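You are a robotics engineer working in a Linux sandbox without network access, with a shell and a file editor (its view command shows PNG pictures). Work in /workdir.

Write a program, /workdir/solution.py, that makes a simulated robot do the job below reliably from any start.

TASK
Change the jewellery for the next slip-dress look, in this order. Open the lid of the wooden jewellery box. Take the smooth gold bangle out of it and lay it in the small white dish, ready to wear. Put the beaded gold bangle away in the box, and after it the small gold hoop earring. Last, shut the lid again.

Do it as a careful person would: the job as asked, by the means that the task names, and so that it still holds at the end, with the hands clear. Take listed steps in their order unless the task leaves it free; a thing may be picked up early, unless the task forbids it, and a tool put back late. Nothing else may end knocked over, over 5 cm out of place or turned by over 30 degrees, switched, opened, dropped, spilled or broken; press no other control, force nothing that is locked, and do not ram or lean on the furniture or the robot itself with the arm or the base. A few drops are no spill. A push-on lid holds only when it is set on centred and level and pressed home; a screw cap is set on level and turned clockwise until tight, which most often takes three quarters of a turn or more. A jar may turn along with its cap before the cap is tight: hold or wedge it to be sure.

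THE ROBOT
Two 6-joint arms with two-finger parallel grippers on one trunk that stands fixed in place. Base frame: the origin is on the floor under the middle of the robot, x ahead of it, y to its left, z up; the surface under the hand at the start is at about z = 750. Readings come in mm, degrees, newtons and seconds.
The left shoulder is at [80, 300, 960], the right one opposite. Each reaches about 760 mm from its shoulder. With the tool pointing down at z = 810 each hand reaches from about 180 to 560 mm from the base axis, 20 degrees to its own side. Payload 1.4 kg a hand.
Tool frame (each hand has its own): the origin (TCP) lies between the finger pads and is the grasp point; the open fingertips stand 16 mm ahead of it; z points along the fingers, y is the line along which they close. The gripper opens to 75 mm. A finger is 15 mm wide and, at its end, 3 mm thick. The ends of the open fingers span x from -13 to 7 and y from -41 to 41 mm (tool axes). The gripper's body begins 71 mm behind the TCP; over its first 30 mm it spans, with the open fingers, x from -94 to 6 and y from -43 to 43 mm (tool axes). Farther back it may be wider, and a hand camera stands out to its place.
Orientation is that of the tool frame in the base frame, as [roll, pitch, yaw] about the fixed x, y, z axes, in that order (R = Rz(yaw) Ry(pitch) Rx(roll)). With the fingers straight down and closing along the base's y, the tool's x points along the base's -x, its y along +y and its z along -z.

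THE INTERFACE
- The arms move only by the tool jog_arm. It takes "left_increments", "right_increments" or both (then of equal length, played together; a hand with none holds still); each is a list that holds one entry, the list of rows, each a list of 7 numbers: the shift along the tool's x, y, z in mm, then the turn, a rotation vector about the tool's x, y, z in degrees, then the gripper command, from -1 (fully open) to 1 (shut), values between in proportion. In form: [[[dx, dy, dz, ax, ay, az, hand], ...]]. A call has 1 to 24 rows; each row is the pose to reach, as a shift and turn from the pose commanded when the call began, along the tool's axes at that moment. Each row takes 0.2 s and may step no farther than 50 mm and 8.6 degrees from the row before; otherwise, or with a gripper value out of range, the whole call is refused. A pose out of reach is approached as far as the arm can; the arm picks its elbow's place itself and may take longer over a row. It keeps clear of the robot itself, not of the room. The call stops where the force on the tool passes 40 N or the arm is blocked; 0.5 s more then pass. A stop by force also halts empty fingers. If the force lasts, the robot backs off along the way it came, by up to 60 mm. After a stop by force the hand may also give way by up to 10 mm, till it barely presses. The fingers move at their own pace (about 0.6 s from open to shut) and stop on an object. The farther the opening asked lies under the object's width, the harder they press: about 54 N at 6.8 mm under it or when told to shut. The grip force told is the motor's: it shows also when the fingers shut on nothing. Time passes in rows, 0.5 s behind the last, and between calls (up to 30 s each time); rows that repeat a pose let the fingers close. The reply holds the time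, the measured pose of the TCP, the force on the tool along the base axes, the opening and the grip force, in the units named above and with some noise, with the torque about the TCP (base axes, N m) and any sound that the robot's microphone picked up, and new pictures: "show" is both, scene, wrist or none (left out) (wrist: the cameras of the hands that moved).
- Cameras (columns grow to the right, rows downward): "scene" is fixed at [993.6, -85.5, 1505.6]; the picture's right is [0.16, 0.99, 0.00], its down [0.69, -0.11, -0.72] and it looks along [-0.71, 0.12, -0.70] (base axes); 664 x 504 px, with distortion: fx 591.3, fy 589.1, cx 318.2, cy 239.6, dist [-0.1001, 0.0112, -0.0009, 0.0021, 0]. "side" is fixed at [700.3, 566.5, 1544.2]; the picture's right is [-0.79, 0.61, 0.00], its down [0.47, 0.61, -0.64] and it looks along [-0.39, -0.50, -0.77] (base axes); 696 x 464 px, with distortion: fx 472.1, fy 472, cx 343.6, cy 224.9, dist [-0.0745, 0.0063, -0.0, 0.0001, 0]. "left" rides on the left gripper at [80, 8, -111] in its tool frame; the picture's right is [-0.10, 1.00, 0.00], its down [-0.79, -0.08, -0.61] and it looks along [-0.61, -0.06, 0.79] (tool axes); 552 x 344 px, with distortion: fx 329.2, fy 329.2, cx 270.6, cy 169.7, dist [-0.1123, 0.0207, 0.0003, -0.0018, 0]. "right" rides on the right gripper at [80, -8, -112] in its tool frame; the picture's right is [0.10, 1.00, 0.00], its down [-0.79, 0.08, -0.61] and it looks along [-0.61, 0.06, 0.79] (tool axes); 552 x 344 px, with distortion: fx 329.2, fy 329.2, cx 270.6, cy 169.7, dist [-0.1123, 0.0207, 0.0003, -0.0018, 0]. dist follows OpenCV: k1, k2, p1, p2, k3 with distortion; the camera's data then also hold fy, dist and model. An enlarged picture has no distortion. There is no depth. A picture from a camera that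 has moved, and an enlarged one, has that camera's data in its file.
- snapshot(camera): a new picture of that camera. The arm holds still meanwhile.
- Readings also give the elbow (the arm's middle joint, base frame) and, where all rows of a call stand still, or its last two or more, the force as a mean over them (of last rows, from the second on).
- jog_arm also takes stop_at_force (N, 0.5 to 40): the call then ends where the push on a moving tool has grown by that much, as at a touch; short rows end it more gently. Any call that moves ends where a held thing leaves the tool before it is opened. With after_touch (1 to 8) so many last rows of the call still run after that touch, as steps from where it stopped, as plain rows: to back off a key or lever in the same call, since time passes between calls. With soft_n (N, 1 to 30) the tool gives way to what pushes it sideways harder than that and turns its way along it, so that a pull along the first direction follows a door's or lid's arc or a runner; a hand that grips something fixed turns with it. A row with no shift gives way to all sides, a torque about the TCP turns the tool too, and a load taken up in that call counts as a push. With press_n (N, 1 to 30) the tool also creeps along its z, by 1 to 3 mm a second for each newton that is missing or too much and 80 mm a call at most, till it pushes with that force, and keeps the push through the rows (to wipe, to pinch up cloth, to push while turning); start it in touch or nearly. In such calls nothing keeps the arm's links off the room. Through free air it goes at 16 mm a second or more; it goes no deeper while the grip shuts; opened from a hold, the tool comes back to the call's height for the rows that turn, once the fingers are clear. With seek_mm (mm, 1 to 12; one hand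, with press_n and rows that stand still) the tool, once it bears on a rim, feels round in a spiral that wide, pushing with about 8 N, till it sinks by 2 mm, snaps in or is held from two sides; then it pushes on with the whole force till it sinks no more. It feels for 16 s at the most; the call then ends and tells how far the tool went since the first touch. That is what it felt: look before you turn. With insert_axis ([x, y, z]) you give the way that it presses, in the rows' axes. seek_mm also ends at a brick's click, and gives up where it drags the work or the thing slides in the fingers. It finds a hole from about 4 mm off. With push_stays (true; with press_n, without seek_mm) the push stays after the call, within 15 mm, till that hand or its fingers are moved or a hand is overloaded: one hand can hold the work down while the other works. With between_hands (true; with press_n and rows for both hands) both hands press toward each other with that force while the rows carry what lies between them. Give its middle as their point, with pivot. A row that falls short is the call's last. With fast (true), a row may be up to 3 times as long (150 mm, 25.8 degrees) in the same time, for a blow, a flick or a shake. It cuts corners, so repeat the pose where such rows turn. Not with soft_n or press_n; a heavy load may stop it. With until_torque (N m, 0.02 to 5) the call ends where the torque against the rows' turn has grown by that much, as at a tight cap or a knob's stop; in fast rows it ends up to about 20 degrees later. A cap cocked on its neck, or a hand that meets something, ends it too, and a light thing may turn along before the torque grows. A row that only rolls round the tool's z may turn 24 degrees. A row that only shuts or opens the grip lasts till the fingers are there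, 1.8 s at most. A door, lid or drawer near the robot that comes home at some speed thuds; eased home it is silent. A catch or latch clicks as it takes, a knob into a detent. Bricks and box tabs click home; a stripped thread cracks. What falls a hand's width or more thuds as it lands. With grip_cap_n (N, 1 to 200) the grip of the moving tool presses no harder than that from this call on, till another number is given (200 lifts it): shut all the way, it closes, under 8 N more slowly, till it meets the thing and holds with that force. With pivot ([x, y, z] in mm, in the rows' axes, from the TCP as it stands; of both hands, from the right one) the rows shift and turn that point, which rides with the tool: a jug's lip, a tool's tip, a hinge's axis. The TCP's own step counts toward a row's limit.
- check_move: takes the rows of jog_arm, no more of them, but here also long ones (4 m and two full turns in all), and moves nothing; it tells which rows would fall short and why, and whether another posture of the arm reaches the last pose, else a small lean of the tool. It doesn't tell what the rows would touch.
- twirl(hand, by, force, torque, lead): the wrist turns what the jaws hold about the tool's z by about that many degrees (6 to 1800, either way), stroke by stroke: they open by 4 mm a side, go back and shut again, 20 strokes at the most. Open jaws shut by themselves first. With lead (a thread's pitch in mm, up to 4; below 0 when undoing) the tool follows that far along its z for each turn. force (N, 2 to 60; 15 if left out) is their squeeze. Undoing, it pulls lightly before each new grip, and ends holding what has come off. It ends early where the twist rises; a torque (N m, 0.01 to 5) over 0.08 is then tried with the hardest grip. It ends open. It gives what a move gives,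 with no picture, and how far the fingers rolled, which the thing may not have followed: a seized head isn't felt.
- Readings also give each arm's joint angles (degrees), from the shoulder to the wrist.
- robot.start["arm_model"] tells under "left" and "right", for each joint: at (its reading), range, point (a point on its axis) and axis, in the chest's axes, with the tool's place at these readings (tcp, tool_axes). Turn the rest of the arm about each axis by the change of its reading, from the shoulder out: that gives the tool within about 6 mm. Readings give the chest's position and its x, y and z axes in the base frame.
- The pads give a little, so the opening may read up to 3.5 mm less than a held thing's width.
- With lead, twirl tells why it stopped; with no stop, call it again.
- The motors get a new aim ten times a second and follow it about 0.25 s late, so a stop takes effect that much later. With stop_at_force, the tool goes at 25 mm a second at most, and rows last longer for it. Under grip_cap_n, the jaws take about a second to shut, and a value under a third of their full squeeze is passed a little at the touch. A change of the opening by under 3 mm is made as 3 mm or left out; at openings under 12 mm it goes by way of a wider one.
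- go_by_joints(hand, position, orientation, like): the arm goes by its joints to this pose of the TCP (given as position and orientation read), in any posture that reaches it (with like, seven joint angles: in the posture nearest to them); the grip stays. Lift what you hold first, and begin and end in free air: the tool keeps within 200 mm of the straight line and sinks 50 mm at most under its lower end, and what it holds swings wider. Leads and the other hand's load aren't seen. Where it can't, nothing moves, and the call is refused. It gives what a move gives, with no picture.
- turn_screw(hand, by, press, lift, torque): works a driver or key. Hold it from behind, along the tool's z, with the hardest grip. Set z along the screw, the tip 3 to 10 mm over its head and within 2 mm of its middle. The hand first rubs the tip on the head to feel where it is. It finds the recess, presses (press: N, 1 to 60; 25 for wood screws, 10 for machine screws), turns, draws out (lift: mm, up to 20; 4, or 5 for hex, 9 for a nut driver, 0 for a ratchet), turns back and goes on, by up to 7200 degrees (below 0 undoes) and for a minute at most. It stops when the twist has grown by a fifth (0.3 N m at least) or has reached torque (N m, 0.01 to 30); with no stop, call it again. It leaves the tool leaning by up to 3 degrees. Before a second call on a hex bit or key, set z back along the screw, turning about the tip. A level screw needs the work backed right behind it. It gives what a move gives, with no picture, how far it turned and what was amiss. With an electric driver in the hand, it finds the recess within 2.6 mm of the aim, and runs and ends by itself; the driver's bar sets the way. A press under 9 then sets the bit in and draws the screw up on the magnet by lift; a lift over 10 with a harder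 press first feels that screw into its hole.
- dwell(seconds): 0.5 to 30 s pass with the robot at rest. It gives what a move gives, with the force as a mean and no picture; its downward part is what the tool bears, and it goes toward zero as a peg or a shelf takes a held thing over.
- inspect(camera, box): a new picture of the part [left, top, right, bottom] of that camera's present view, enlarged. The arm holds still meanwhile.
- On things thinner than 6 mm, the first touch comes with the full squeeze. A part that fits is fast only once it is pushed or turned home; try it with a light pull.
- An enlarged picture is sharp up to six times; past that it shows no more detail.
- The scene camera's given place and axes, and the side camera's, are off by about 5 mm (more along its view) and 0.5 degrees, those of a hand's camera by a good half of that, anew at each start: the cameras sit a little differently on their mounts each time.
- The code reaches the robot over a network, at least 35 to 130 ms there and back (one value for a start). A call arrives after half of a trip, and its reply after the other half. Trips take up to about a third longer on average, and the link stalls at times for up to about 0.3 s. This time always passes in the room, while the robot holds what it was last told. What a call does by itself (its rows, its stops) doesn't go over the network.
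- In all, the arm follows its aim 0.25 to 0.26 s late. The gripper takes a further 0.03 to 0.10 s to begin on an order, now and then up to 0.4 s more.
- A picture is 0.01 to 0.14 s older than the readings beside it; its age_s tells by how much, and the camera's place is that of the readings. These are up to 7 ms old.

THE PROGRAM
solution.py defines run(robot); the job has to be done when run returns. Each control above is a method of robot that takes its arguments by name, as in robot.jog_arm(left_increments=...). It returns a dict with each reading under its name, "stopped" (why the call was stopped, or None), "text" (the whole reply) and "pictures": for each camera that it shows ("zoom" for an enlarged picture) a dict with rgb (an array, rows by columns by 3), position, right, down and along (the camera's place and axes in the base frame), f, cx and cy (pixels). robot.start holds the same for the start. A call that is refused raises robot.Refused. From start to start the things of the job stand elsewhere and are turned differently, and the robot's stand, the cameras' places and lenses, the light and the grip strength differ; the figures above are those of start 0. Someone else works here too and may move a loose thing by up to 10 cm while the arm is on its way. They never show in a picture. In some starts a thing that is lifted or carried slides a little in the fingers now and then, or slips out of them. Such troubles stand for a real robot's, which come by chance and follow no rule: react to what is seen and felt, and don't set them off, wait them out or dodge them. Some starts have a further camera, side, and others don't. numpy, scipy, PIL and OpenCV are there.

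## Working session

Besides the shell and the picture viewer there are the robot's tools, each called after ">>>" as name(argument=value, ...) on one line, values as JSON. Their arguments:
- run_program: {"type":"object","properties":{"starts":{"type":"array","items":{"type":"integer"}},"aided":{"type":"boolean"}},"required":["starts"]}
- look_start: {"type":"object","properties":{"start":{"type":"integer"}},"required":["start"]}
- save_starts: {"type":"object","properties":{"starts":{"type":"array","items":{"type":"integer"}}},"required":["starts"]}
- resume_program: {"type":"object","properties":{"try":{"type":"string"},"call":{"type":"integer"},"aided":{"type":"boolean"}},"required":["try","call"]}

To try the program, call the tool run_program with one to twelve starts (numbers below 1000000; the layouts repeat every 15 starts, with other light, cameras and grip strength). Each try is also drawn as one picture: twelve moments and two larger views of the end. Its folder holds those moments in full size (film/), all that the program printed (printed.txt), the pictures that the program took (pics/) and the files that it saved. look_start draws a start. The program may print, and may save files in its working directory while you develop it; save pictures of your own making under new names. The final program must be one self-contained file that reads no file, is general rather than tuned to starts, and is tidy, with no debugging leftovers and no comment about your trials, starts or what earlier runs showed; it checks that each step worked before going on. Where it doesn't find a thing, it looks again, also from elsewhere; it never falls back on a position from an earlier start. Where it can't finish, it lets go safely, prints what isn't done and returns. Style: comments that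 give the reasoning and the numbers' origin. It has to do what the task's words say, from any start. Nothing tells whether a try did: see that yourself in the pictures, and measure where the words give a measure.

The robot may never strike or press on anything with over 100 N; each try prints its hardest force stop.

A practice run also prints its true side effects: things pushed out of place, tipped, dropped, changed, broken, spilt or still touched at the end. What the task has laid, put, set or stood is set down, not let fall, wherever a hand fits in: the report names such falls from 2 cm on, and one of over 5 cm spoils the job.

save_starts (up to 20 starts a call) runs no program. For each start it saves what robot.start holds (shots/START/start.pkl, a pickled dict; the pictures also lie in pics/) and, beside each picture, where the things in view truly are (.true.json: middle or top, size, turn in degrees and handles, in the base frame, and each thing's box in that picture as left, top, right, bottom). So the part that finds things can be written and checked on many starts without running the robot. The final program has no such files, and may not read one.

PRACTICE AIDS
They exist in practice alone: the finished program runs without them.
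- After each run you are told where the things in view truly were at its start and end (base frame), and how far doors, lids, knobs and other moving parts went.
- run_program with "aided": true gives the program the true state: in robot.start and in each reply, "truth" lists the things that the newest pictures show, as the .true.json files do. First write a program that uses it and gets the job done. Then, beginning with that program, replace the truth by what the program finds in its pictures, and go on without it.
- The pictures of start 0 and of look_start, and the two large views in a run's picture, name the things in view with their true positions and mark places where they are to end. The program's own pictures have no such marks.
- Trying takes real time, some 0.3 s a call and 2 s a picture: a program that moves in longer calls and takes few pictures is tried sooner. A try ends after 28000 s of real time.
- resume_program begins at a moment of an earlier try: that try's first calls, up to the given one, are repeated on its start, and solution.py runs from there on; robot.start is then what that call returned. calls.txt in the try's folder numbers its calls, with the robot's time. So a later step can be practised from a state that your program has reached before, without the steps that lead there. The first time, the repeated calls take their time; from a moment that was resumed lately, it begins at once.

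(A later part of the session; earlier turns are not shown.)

View /tmp/sheet0.png

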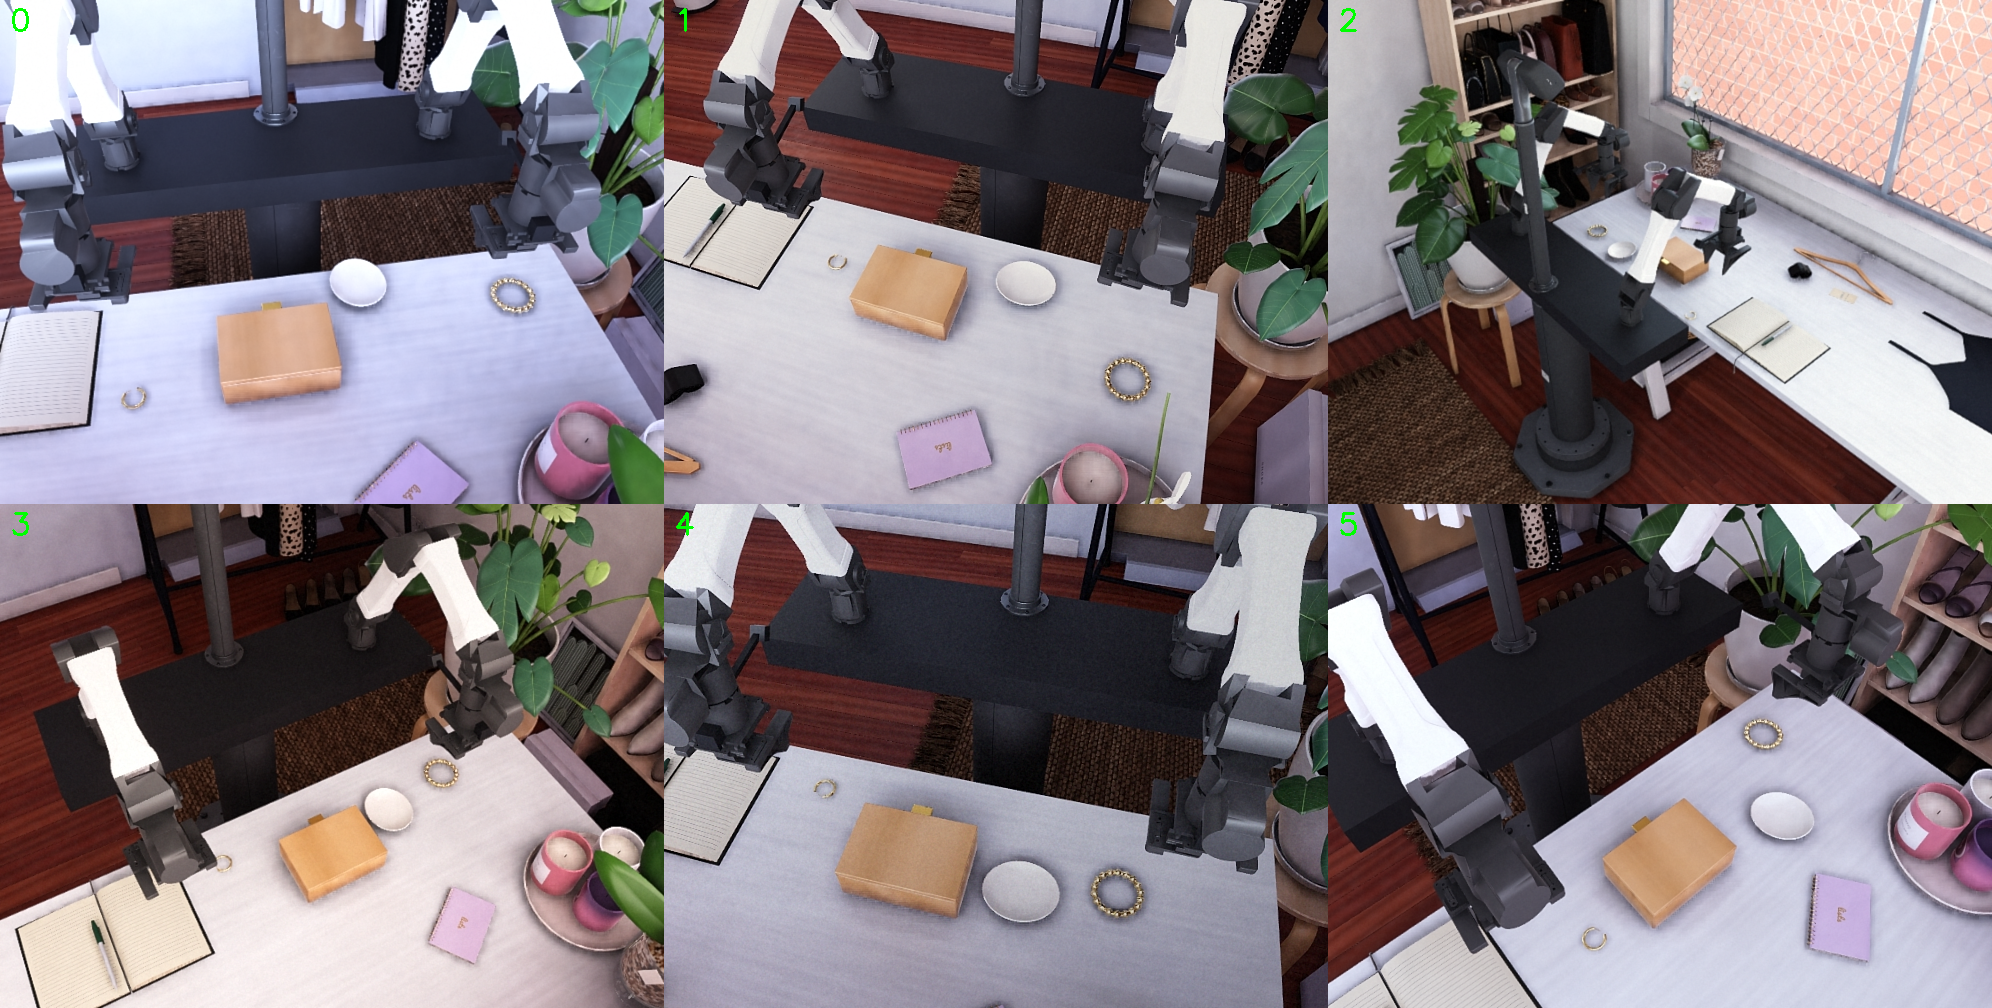

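View /tmp/sheet1.png

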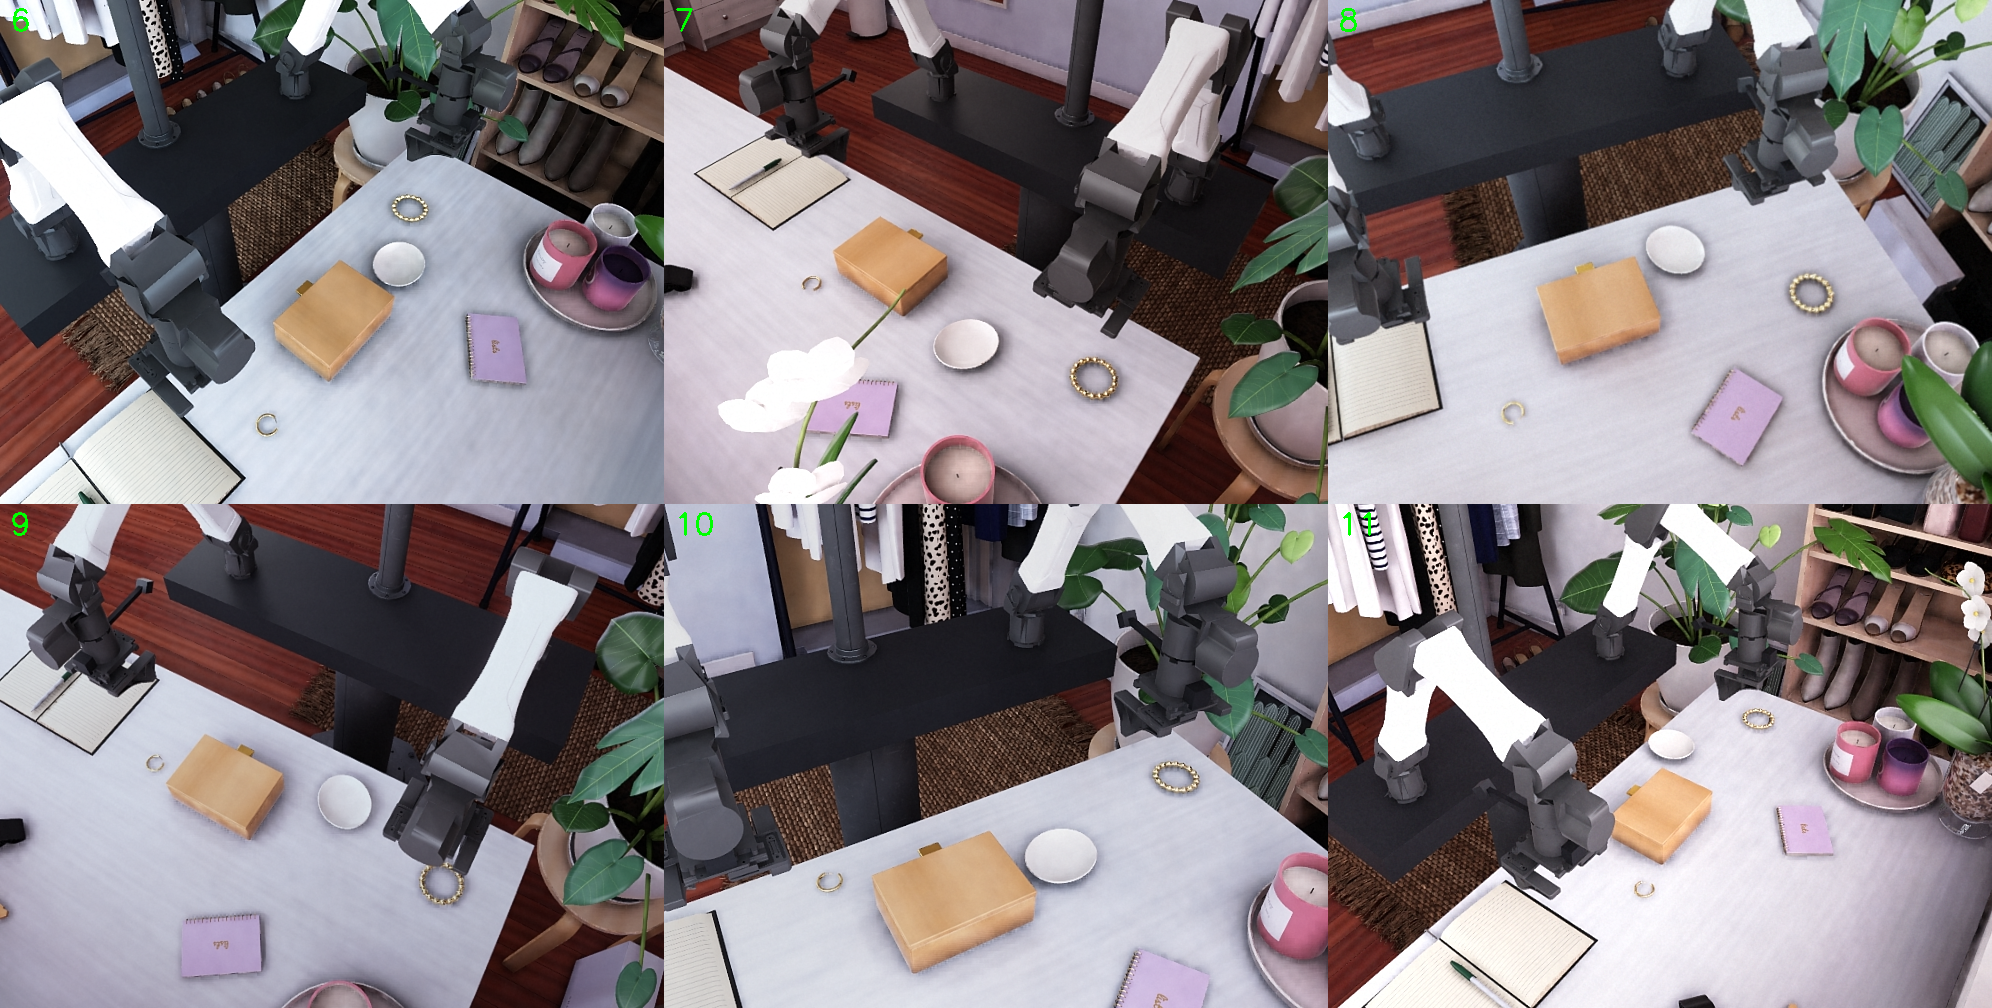

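View /tmp/sheet2.png

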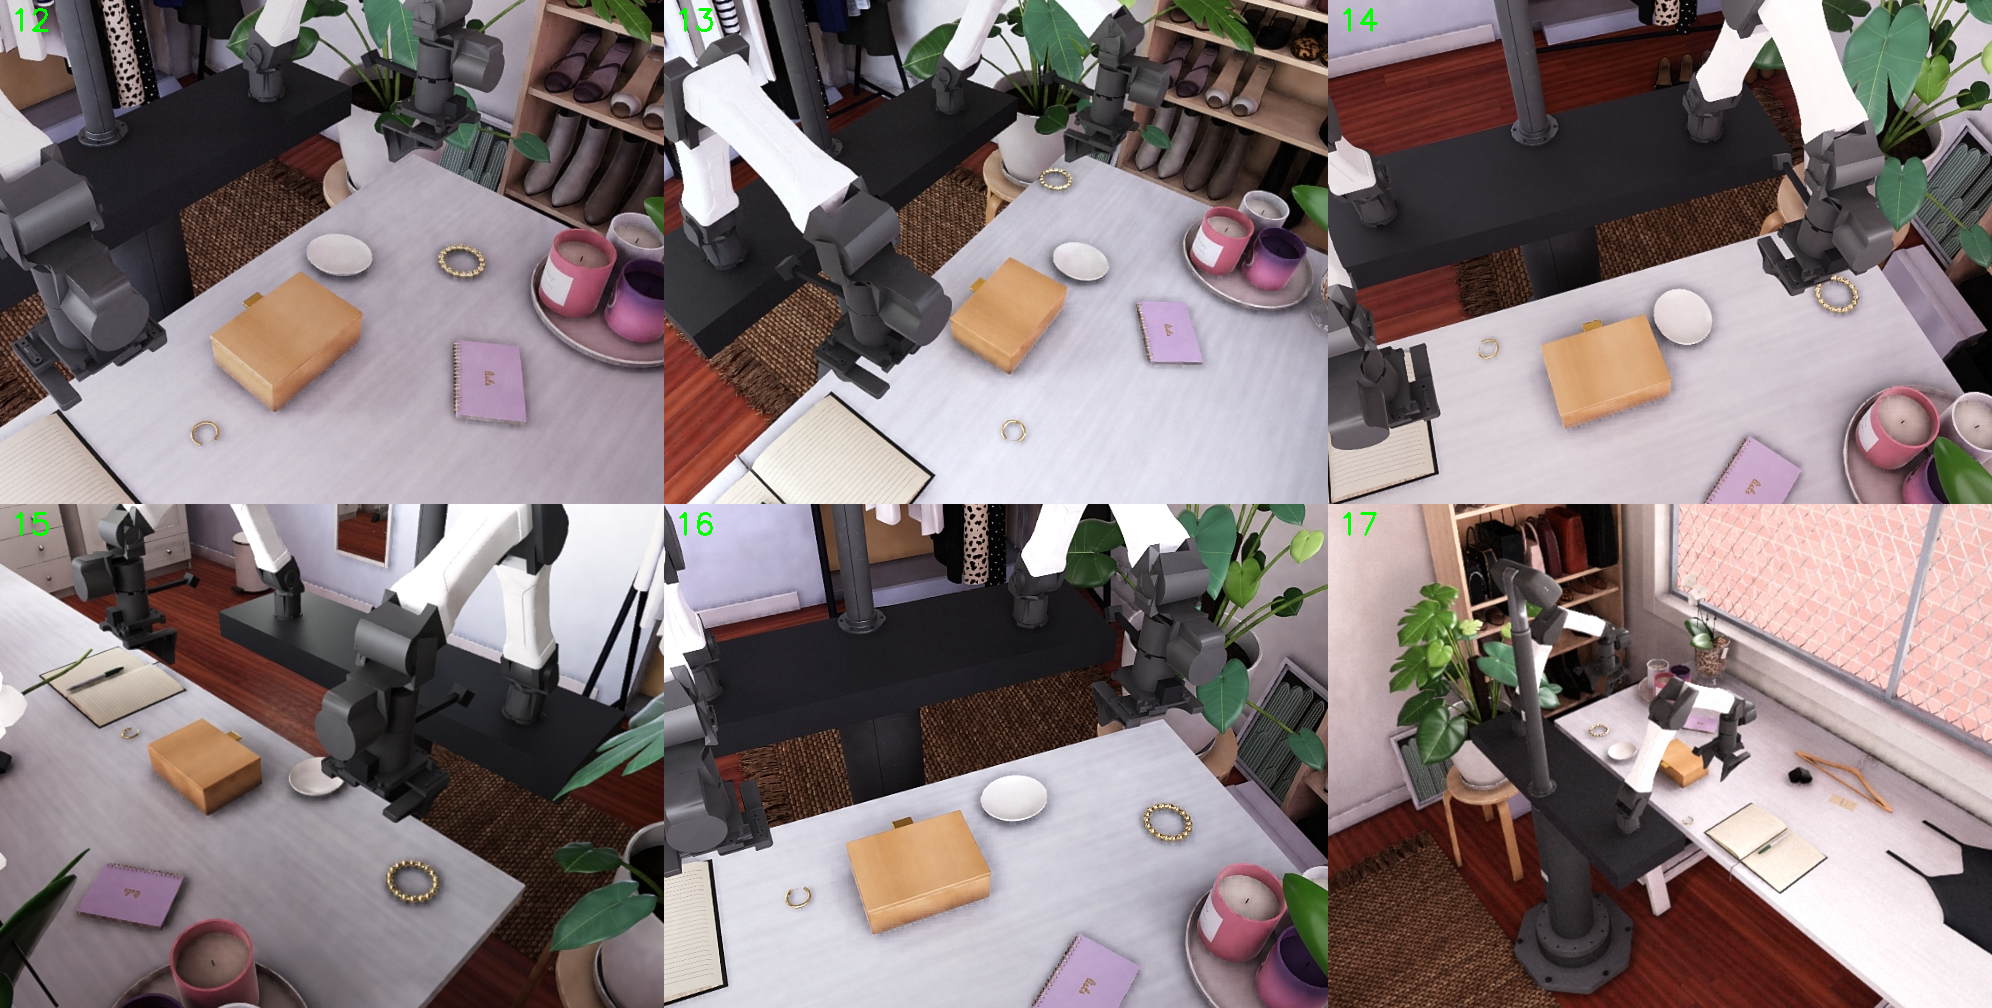

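```bash
cd /workdir; cat > tr.py <<'E'
import json,glob
def truth(i):
    T={}
    for f in sorted(glob.glob(f'shots/{i}/pics/*.true.json')):
        for t in json.load(open(f))['things']:
            k=t['name']+('_top' if 'top' in t else '')
            if k=='scented candle': k+=str(t['centre'])
            T.setdefault(k,t)
    return T
if __name__=='__main__':
  for i in range(20):
    T=truth(i)
    print(i)
    for k in ['jewellery box','jewellery box lid','trinket dish','beaded bangle','hoop earring','plain bangle']:
        if k in T:
            print('   ',k,{a:b for a,b in T[k].items() if a not in('name','box','moves','tilt')})
E
python3 tr.py
```

```text
0
    jewellery box {'centre': [480.0, -60.0, 775.0], 'size': [120.0, 170.0, 50.0], 'yaw': 0.0, 'foot_top_z': [750.0, 800.0]}
    jewellery box lid {'centre': [479.0, -60.0, 804.0], 'handles': [[411.0, -60.0, 804.0]], 'axis': [0.0, 1.0, 0.0], 'pivot': [540.0, -60.0, 800.0], 'now': -0.0, 'shut_open': [0.0, 105.0]}
    trinket dish {'centre': [350.0, 90.0, 759.0], 'size': [108.0, 92.0, 18.0], 'yaw': -174.0, 'foot_top_z': [750.0, 768.0]}
    beaded bangle {'centre': [414.0, 343.0, 755.0], 'size': [83.0, 83.0, 14.0], 'yaw': -42.0, 'foot_top_z': [748.0, 763.0]}
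    hoop earring {'centre': [511.0, -277.0, 752.0], 'size': [35.0, 38.0, 6.0], 'yaw': -162.0, 'foot_top_z': [749.0, 755.0]}
1
    jewellery box {'centre': [480.0, -60.0, 775.0], 'size': [120.0, 170.0, 50.0], 'yaw': 0.0, 'foot_top_z': [750.0, 800.0]}
    jewellery box lid {'centre': [479.0, -60.0, 804.0], 'handles': [[411.0, -60.0, 804.0]], 'axis': [0.0, 1.0, 0.0], 'pivot': [540.0, -60.0, 800.0], 'now': -0.0, 'shut_open': [0.0, 105.0]}
    trinket dish {'centre': [393.0, 125.0, 759.0], 'size': [108.0, 92.0, 18.0], 'yaw': 92.0, 'foot_top_z': [750.0, 768.0]}
    beaded bangle {'centre': [519.0, 329.0, 755.0], 'size': [83.0, 83.0, 14.0], 'yaw': -58.0, 'foot_top_z': [748.0, 763.0]}
    hoop earring {'centre': [446.0, -227.0, 752.0], 'size': [35.0, 38.0, 6.0], 'yaw': 173.0, 'foot_top_z': [749.0, 755.0]}
2
    jewellery box {'centre': [430.0, -110.0, 775.0], 'size': [120.0, 170.0, 50.0], 'yaw': 0.0, 'foot_top_z': [750.0, 800.0]}
    jewellery box lid {'centre': [429.0, -110.0, 804.0], 'handles': [[361.0, -110.0, 804.0]], 'axis': [0.0, 1.0, 0.0], 'pivot': [490.0, -110.0, 800.0], 'now': -0.0, 'shut_open': [0.0, 105.0]}
    trinket dish {'centre': [329.0, 82.0, 759.0], 'size': [108.0, 92.0, 18.0], 'yaw': -177.0, 'foot_top_z': [750.0, 768.0]}
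    beaded bangle {'centre': [343.0, 245.0, 755.0], 'size': [83.0, 83.0, 14.0], 'yaw': 122.0, 'foot_top_z': [748.0, 763.0]}
    hoop earring {'centre': [282.0, -322.0, 752.0], 'size': [35.0, 38.0, 6.0], 'yaw': 89.0, 'foot_top_z': [749.0, 755.0]}
3
    jewellery box {'centre': [480.0, -10.0, 775.0], 'size': [120.0, 170.0, 50.0], 'yaw': 0.0, 'foot_top_z': [750.0, 800.0]}
    jewellery box lid {'centre': [479.0, -10.0, 804.0], 'handles': [[411.0, -10.0, 804.0]], 'axis': [0.0, 1.0, 0.0], 'pivot': [540.0, -10.0, 800.0], 'now': -0.0, 'shut_open': [0.0, 105.0]}
    trinket dish {'centre': [439.0, 145.0, 759.0], 'size': [108.0, 92.0, 18.0], 'yaw': 4.0, 'foot_top_z': [750.0, 768.0]}
    beaded bangle {'centre': [410.0, 299.0, 755.0], 'size': [83.0, 83.0, 14.0], 'yaw': 33.0, 'foot_top_z': [748.0, 763.0]}
    hoop earring {'centre': [387.0, -201.0, 752.0], 'size': [35.0, 38.0, 6.0], 'yaw': -95.0, 'foot_top_z': [749.0, 755.0]}
4
    jewellery box {'centre': [480.0, -60.0, 775.0], 'size': [120.0, 170.0, 50.0], 'yaw': 0.0, 'foot_top_z': [750.0, 800.0]}
    jewellery box lid {'centre': [479.0, -60.0, 804.0], 'handles': [[411.0, -60.0, 804.0]], 'axis': [0.0, 1.0, 0.0], 'pivot': [540.0, -60.0, 800.0], 'now': -0.0, 'shut_open': [0.0, 105.0]}
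    trinket dish {'centre': [484.0, 102.0, 759.0], 'size': [108.0, 92.0, 18.0], 'yaw': 93.0, 'foot_top_z': [750.0, 768.0]}
    beaded bangle {'centre': [451.0, 235.0, 755.0], 'size': [83.0, 83.0, 14.0], 'yaw': -16.0, 'foot_top_z': [748.0, 763.0]}
    hoop earring {'centre': [375.0, -238.0, 752.0], 'size': [35.0, 38.0, 6.0], 'yaw': -23.0, 'foot_top_z': [749.0, 755.0]}
5
    jewellery box {'centre': [480.0, -60.0, 775.0], 'size': [120.0, 170.0, 50.0], 'yaw': 0.0, 'foot_top_z': [750.0, 800.0]}
    jewellery box lid {'centre': [479.0, -60.0, 804.0], 'handles': [[411.0, -60.0, 804.0]], 'axis': [0.0, 1.0, 0.0], 'pivot': [540.0, -60.0, 800.0], 'now': -0.0, 'shut_open': [0.0, 105.0]}
    trinket dish {'centre': [536.0, 148.0, 759.0], 'size': [108.0, 92.0, 18.0], 'yaw': 34.0, 'foot_top_z': [750.0, 768.0]}
    beaded bangle {'centre': [388.0, 269.0, 755.0], 'size': [83.0, 83.0, 14.0], 'yaw': 125.0, 'foot_top_z': [748.0, 763.0]}
    hoop earring {'centre': [494.0, -222.0, 752.0], 'size': [35.0, 38.0, 6.0], 'yaw': 108.0, 'foot_top_z': [749.0, 755.0]}
6
    jewellery box {'centre': [480.0, -60.0, 775.0], 'size': [120.0, 170.0, 50.0], 'yaw': 0.0, 'foot_top_z': [750.0, 800.0]}
    jewellery box lid {'centre': [479.0, -60.0, 804.0], 'handles': [[411.0, -60.0, 804.0]], 'axis': [0.0, 1.0, 0.0], 'pivot': [540.0, -60.0, 800.0], 'now': -0.0, 'shut_open': [0.0, 105.0]}
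    trinket dish {'centre': [489.0, 116.0, 759.0], 'size': [108.0, 92.0, 18.0], 'yaw': -83.0, 'foot_top_z': [750.0, 768.0]}
    beaded bangle {'centre': [419.0, 256.0, 755.0], 'size': [83.0, 83.0, 14.0], 'yaw': -89.0, 'foot_top_z': [748.0, 763.0]}
    hoop earring {'centre': [515.0, -261.0, 752.0], 'size': [35.0, 38.0, 6.0], 'yaw': 55.0, 'foot_top_z': [749.0, 755.0]}
7
    jewellery box {'centre': [480.0, -60.0, 775.0], 'size': [120.0, 170.0, 50.0], 'yaw': 0.0, 'foot_top_z': [750.0, 800.0]}
    jewellery box lid {'centre': [479.0, -60.0, 804.0], 'handles': [[411.0, -60.0, 804.0]], 'axis': [0.0, 1.0, 0.0], 'pivot': [540.0, -60.0, 800.0], 'now': -0.0, 'shut_open': [0.0, 105.0]}
    trinket dish {'centre': [522.0, 150.0, 759.0], 'size': [108.0, 92.0, 18.0], 'yaw': 154.0, 'foot_top_z': [750.0, 768.0]}
    beaded bangle {'centre': [445.0, 343.0, 755.0], 'size': [83.0, 83.0, 14.0], 'yaw': -54.0, 'foot_top_z': [748.0, 763.0]}
    hoop earring {'centre': [589.0, -160.0, 752.0], 'size': [35.0, 38.0, 6.0], 'yaw': 29.0, 'foot_top_z': [749.0, 755.0]}
8
    jewellery box {'centre': [480.0, -10.0, 775.0], 'size': [120.0, 170.0, 50.0], 'yaw': 0.0, 'foot_top_z': [750.0, 800.0]}
    jewellery box lid {'centre': [479.0, -10.0, 804.0], 'handles': [[411.0, -10.0, 804.0]], 'axis': [0.0, 1.0, 0.0], 'pivot': [540.0, -10.0, 800.0], 'now': -0.0, 'shut_open': [0.0, 105.0]}
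    trinket dish {'centre': [407.0, 155.0, 759.0], 'size': [108.0, 92.0, 18.0], 'yaw': -149.0, 'foot_top_z': [750.0, 768.0]}
    beaded bangle {'centre': [565.0, 342.0, 755.0], 'size': [83.0, 83.0, 14.0], 'yaw': -55.0, 'foot_top_z': [748.0, 763.0]}
    hoop earring {'centre': [589.0, -186.0, 752.0], 'size': [35.0, 38.0, 6.0], 'yaw': 22.0, 'foot_top_z': [749.0, 755.0]}
9
    jewellery box {'centre': [480.0, -60.0, 775.0], 'size': [120.0, 170.0, 50.0], 'yaw': 0.0, 'foot_top_z': [750.0, 800.0]}
    jewellery box lid {'centre': [479.0, -60.0, 804.0], 'handles': [[411.0, -60.0, 804.0]], 'axis': [0.0, 1.0, 0.0], 'pivot': [540.0, -60.0, 800.0], 'now': -0.0, 'shut_open': [0.0, 105.0]}
    trinket dish {'centre': [396.0, 135.0, 759.0], 'size': [108.0, 92.0, 18.0], 'yaw': -134.0, 'foot_top_z': [750.0, 768.0]}
    beaded bangle {'centre': [446.0, 346.0, 755.0], 'size': [83.0, 83.0, 14.0], 'yaw': 146.0, 'foot_top_z': [748.0, 763.0]}
    hoop earring {'centre': [499.0, -218.0, 752.0], 'size': [35.0, 38.0, 6.0], 'yaw': 155.0, 'foot_top_z': [749.0, 755.0]}
10
    jewellery box {'centre': [480.0, -60.0, 775.0], 'size': [120.0, 170.0, 50.0], 'yaw': 0.0, 'foot_top_z': [750.0, 800.0]}
    jewellery box lid {'centre': [479.0, -60.0, 804.0], 'handles': [[411.0, -60.0, 804.0]], 'axis': [0.0, 1.0, 0.0], 'pivot': [540.0, -60.0, 800.0], 'now': -0.0, 'shut_open': [0.0, 105.0]}
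    trinket dish {'centre': [472.0, 109.0, 759.0], 'size': [108.0, 92.0, 18.0], 'yaw': 109.0, 'foot_top_z': [750.0, 768.0]}
    beaded bangle {'centre': [412.0, 374.0, 755.0], 'size': [83.0, 83.0, 14.0], 'yaw': 0.0, 'foot_top_z': [748.0, 763.0]}
    hoop earring {'centre': [357.0, -187.0, 752.0], 'size': [35.0, 38.0, 6.0], 'yaw': 148.0, 'foot_top_z': [749.0, 755.0]}
11
    jewellery box {'centre': [430.0, -10.0, 775.0], 'size': [120.0, 170.0, 50.0], 'yaw': 0.0, 'foot_top_z': [750.0, 800.0]}
    jewellery box lid {'centre': [429.0, -10.0, 804.0], 'handles': [[361.0, -10.0, 804.0]], 'axis': [0.0, 1.0, 0.0], 'pivot': [490.0, -10.0, 800.0], 'now': -0.0, 'shut_open': [0.0, 105.0]}
    trinket dish {'centre': [314.0, 191.0, 759.0], 'size': [108.0, 92.0, 18.0], 'yaw': -8.0, 'foot_top_z': [750.0, 768.0]}
    beaded bangle {'centre': [420.0, 398.0, 755.0], 'size': [83.0, 83.0, 14.0], 'yaw': 91.0, 'foot_top_z': [748.0, 763.0]}
    hoop earring {'centre': [496.0, -159.0, 752.0], 'size': [35.0, 38.0, 6.0], 'yaw': 110.0, 'foot_top_z': [749.0, 755.0]}
12
    jewellery box {'centre': [480.0, -60.0, 775.0], 'size': [120.0, 170.0, 50.0], 'yaw': 0.0, 'foot_top_z': [750.0, 800.0]}
    jewellery box lid {'centre': [479.0, -60.0, 804.0], 'handles': [[411.0, -60.0, 804.0]], 'axis': [0.0, 1.0, 0.0], 'pivot': [540.0, -60.0, 800.0], 'now': -0.0, 'shut_open': [0.0, 105.0]}
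    trinket dish {'centre': [406.0, 127.0, 759.0], 'size': [108.0, 92.0, 18.0], 'yaw': -164.0, 'foot_top_z': [750.0, 768.0]}
    beaded bangle {'centre': [553.0, 257.0, 755.0], 'size': [83.0, 83.0, 14.0], 'yaw': 127.0, 'foot_top_z': [748.0, 763.0]}
    hoop earring {'centre': [498.0, -226.0, 752.0], 'size': [35.0, 38.0, 6.0], 'yaw': -21.0, 'foot_top_z': [749.0, 755.0]}
13
    jewellery box {'centre': [480.0, -60.0, 775.0], 'size': [120.0, 170.0, 50.0], 'yaw': 0.0, 'foot_top_z': [750.0, 800.0]}
    jewellery box lid {'centre': [479.0, -60.0, 804.0], 'handles': [[411.0, -60.0, 804.0]], 'axis': [0.0, 1.0, 0.0], 'pivot': [540.0, -60.0, 800.0], 'now': -0.0, 'shut_open': [0.0, 105.0]}
    trinket dish {'centre': [513.0, 130.0, 759.0], 'size': [108.0, 92.0, 18.0], 'yaw': 6.0, 'foot_top_z': [750.0, 768.0]}
    beaded bangle {'centre': [341.0, 330.0, 755.0], 'size': [83.0, 83.0, 14.0], 'yaw': -20.0, 'foot_top_z': [748.0, 763.0]}
    hoop earring {'centre': [597.0, -218.0, 752.0], 'size': [35.0, 38.0, 6.0], 'yaw': -63.0, 'foot_top_z': [749.0, 755.0]}
14
    jewellery box {'centre': [430.0, -10.0, 775.0], 'size': [120.0, 170.0, 50.0], 'yaw': 0.0, 'foot_top_z': [750.0, 800.0]}
    jewellery box lid {'centre': [429.0, -10.0, 804.0], 'handles': [[361.0, -10.0, 804.0]], 'axis': [0.0, 1.0, 0.0], 'pivot': [490.0, -10.0, 800.0], 'now': -0.0, 'shut_open': [0.0, 105.0]}
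    trinket dish {'centre': [372.0, 140.0, 759.0], 'size': [108.0, 92.0, 18.0], 'yaw': 4.0, 'foot_top_z': [750.0, 768.0]}
    beaded bangle {'centre': [415.0, 409.0, 755.0], 'size': [83.0, 83.0, 14.0], 'yaw': -3.0, 'foot_top_z': [748.0, 763.0]}
    hoop earring {'centre': [319.0, -178.0, 752.0], 'size': [35.0, 38.0, 6.0], 'yaw': -118.0, 'foot_top_z': [749.0, 755.0]}
15
    jewellery box {'centre': [480.0, -60.0, 775.0], 'size': [120.0, 170.0, 50.0], 'yaw': 0.0, 'foot_top_z': [750.0, 800.0]}
    jewellery box lid {'centre': [479.0, -60.0, 804.0], 'handles': [[411.0, -60.0, 804.0]], 'axis': [0.0, 1.0, 0.0], 'pivot': [540.0, -60.0, 800.0], 'now': -0.0, 'shut_open': [0.0, 105.0]}
    trinket dish {'centre': [350.0, 90.0, 759.0], 'size': [108.0, 92.0, 18.0], 'yaw': -174.0, 'foot_top_z': [750.0, 768.0]}
    beaded bangle {'centre': [414.0, 343.0, 755.0], 'size': [83.0, 83.0, 14.0], 'yaw': -42.0, 'foot_top_z': [748.0, 763.0]}
    hoop earring {'centre': [511.0, -277.0, 752.0], 'size': [35.0, 38.0, 6.0], 'yaw': -162.0, 'foot_top_z': [749.0, 755.0]}
16
    jewellery box {'centre': [480.0, -60.0, 775.0], 'size': [120.0, 170.0, 50.0], 'yaw': 0.0, 'foot_top_z': [750.0, 800.0]}
    jewellery box lid {'centre': [479.0, -60.0, 804.0], 'handles': [[411.0, -60.0, 804.0]], 'axis': [0.0, 1.0, 0.0], 'pivot': [540.0, -60.0, 800.0], 'now': -0.0, 'shut_open': [0.0, 105.0]}
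    trinket dish {'centre': [393.0, 125.0, 759.0], 'size': [108.0, 92.0, 18.0], 'yaw': 92.0, 'foot_top_z': [750.0, 768.0]}
    beaded bangle {'centre': [519.0, 329.0, 755.0], 'size': [83.0, 83.0, 14.0], 'yaw': -58.0, 'foot_top_z': [748.0, 763.0]}
    hoop earring {'centre': [446.0, -227.0, 752.0], 'size': [35.0, 38.0, 6.0], 'yaw': 173.0, 'foot_top_z': [749.0, 755.0]}
17
    jewellery box {'centre': [430.0, -110.0, 775.0], 'size': [120.0, 170.0, 50.0], 'yaw': 0.0, 'foot_top_z': [750.0, 800.0]}
    jewellery box lid {'centre': [429.0, -110.0, 804.0], 'handles': [[361.0, -110.0, 804.0]], 'axis': [0.0, 1.0, 0.0], 'pivot': [490.0, -110.0, 800.0], 'now': -0.0, 'shut_open': [0.0, 105.0]}
    trinket dish {'centre': [329.0, 82.0, 759.0], 'size': [108.0, 92.0, 18.0], 'yaw': -177.0, 'foot_top_z': [750.0, 768.0]}
    beaded bangle {'centre': [343.0, 245.0, 755.0], 'size': [83.0, 83.0, 14.0], 'yaw': 122.0, 'foot_top_z': [748.0, 763.0]}
    hoop earring {'centre': [282.0, -322.0, 752.0], 'size': [35.0, 38.0, 6.0], 'yaw': 89.0, 'foot_top_z': [749.0, 755.0]}
18
    jewellery box {'centre': [480.0, -10.0, 775.0], 'size': [120.0, 170.0, 50.0], 'yaw': 0.0, 'foot_top_z': [750.0, 800.0]}
    jewellery box lid {'centre': [479.0, -10.0, 804.0], 'handles': [[411.0, -10.0, 804.0]], 'axis': [0.0, 1.0, 0.0], 'pivot': [540.0, -10.0, 800.0], 'now': -0.0, 'shut_open': [0.0, 105.0]}
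    trinket dish {'centre': [439.0, 145.0, 759.0], 'size': [108.0, 92.0, 18.0], 'yaw': 4.0, 'foot_top_z': [750.0, 768.0]}
    beaded bangle {'centre': [410.0, 299.0, 755.0], 'size': [83.0, 83.0, 14.0], 'yaw': 33.0, 'foot_top_z': [748.0, 763.0]}
    hoop earring {'centre': [387.0, -201.0, 752.0], 'size': [35.0, 38.0, 6.0], 'yaw': -95.0, 'foot_top_z': [749.0, 755.0]}
19
    jewellery box {'centre': [480.0, -60.0, 775.0], 'size': [120.0, 170.0, 50.0], 'yaw': 0.0, 'foot_top_z': [750.0, 800.0]}
    jewellery box lid {'centre': [479.0, -60.0, 804.0], 'handles': [[411.0, -60.0, 804.0]], 'axis': [0.0, 1.0, 0.0], 'pivot': [540.0, -60.0, 800.0], 'now': -0.0, 'shut_open': [0.0, 105.0]}
    trinket dish {'centre': [484.0, 102.0, 759.0], 'size': [108.0, 92.0, 18.0], 'yaw': 93.0, 'foot_top_z': [750.0, 768.0]}
    beaded bangle {'centre': [451.0, 235.0, 755.0], 'size': [83.0, 83.0, 14.0], 'yaw': -16.0, 'foot_top_z': [748.0, 763.0]}
    hoop earring {'centre': [375.0, -238.0, 752.0], 'size': [35.0, 38.0, 6.0], 'yaw': -23.0, 'foot_top_z': [749.0, 755.0]}
```

```bash
cd /workdir; cat > sheet.py <<'E'
import pickle,cv2,numpy as np,sys
for cam,sz,nc in (('side',(400,267),5),('right',(400,250),5),('left',(400,250),5)):
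    ims=[]
    for i in range(15):
        s=pickle.load(open(f'shots/{i}/start.pkl','rb'))
        p=s['pictures'][cam]
        im=p['rgb'][...,::-1].copy()
        if cam!='left': print(cam,i,im.shape,p['position'],p['f'],p['cx'],p['cy'],p['dist'][:2])
        im=cv2.resize(im,sz,interpolation=cv2.INTER_AREA)
        cv2.putText(im,str(i),(10,30),0,1,(0,255,0),2)
        ims.append(im)
    cv2.imwrite(f'/tmp/sheet_{cam}.png',np.vstack([np.hstack(ims[k:k+nc]) for k in range(0,15,nc)]))
E
python3 sheet.py
```

```text
side 0 (464, 696, 3) [ 700.3  566.5 1544.2] 472.1 343.6 224.9 [-0.0745  0.0063]
side 1 (464, 696, 3) [ 850.7 -532.8 1410.4] 596.3 343.6 224.9 [-0.0745  0.0063]
side 2 (464, 696, 3) [ 860.9   56.7 1524.3] 596.3 343.6 224.9 [-0.0745  0.0063]
side 3 (464, 696, 3) [ 278.2 -496.  1598.8] 489.3 343.6 224.9 [-0.0745  0.0063]
side 4 (464, 696, 3) [ 926.4 -818.9 1539.5] 596.3 343.6 224.9 [-0.0745  0.0063]
side 5 (464, 696, 3) [1018.5  317.4 1857.5] 596.3 343.6 224.9 [-0.0745  0.0063]
side 6 (464, 696, 3) [1022.5  -14.4 1893.4] 596.3 343.6 224.9 [-0.0745  0.0063]
side 7 (464, 696, 3) [ 835.1 -487.3 1436.4] 525.5 343.6 224.9 [-0.0745  0.0063]
side 8 (464, 696, 3) [ 773.4 -615.1 1933.4] 596.3 343.6 224.9 [-0.0745  0.0063]
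side 9 (464, 696, 3) [ 249.5  796.2 1905.5] 596.3 343.6 224.9 [-0.0745  0.0063]
side 10 (464, 696, 3) [ 874.8  518.1 1428.8] 517.0 343.6 224.9 [-0.0745  0.0063]
side 11 (464, 696, 3) [ 8.3790e+02 -4.0000e-01  1.6536e+03] 596.3 343.6 224.9 [-0.0745  0.0063]
side 12 (464, 696, 3) [ 792.5  460.7 1561.4] 458.8 343.6 224.9 [-0.0745  0.0063]
side 13 (464, 696, 3) [ 727.6  634.4 1417.9] 511.6 343.6 224.9 [-0.0745  0.0063]
side 14 (464, 696, 3) [-809.9  932.7 1840.7] 596.3 343.6 224.9 [-0.0745  0.0063]
right 0 (344, 552, 3) [ 316.8 -309.6  995.8] 329.2 270.6 169.7 [-0.1123  0.0207]
right 1 (344, 552, 3) [ 317.7 -307.4  995.1] 329.2 270.6 169.7 [-0.1123  0.0207]
right 2 (344, 552, 3) [ 317.5 -309.7  995.8] 329.2 270.6 169.7 [-0.1123  0.0207]
right 3 (344, 552, 3) [ 317.8 -307.5  996.1] 329.2 270.6 169.7 [-0.1123  0.0207]
right 4 (344, 552, 3) [ 317.6 -309.9  996. ] 329.2 270.6 169.7 [-0.1123  0.0207]
right 5 (344, 552, 3) [ 317.1 -310.3  996.3] 329.2 270.6 169.7 [-0.1123  0.0207]
right 6 (344, 552, 3) [ 317.6 -307.4  995.8] 329.2 270.6 169.7 [-0.1123  0.0207]
right 7 (344, 552, 3) [ 317.4 -307.4  996.2] 329.2 270.6 169.7 [-0.1123  0.0207]
right 8 (344, 552, 3) [ 318.3 -309.3  995.6] 329.2 270.6 169.7 [-0.1123  0.0207]
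right 9 (344, 552, 3) [ 316.7 -309.4  996.1] 329.2 270.6 169.7 [-0.1123  0.0207]
right 10 (344, 552, 3) [ 316.8 -309.7  996.2] 329.2 270.6 169.7 [-0.1123  0.0207]
right 11 (344, 552, 3) [ 317.6 -310.3  996.2] 329.2 270.6 169.7 [-0.1123  0.0207]
right 12 (344, 552, 3) [ 317.3 -310.4  996. ] 329.2 270.6 169.7 [-0.1123  0.0207]
right 13 (344, 552, 3) [ 316.9 -309.8  996.3] 329.2 270.6 169.7 [-0.1123  0.0207]
right 14 (344, 552, 3) [ 318.5 -307.8  995.5] 329.2 270.6 169.7 [-0.1123  0.0207]
```

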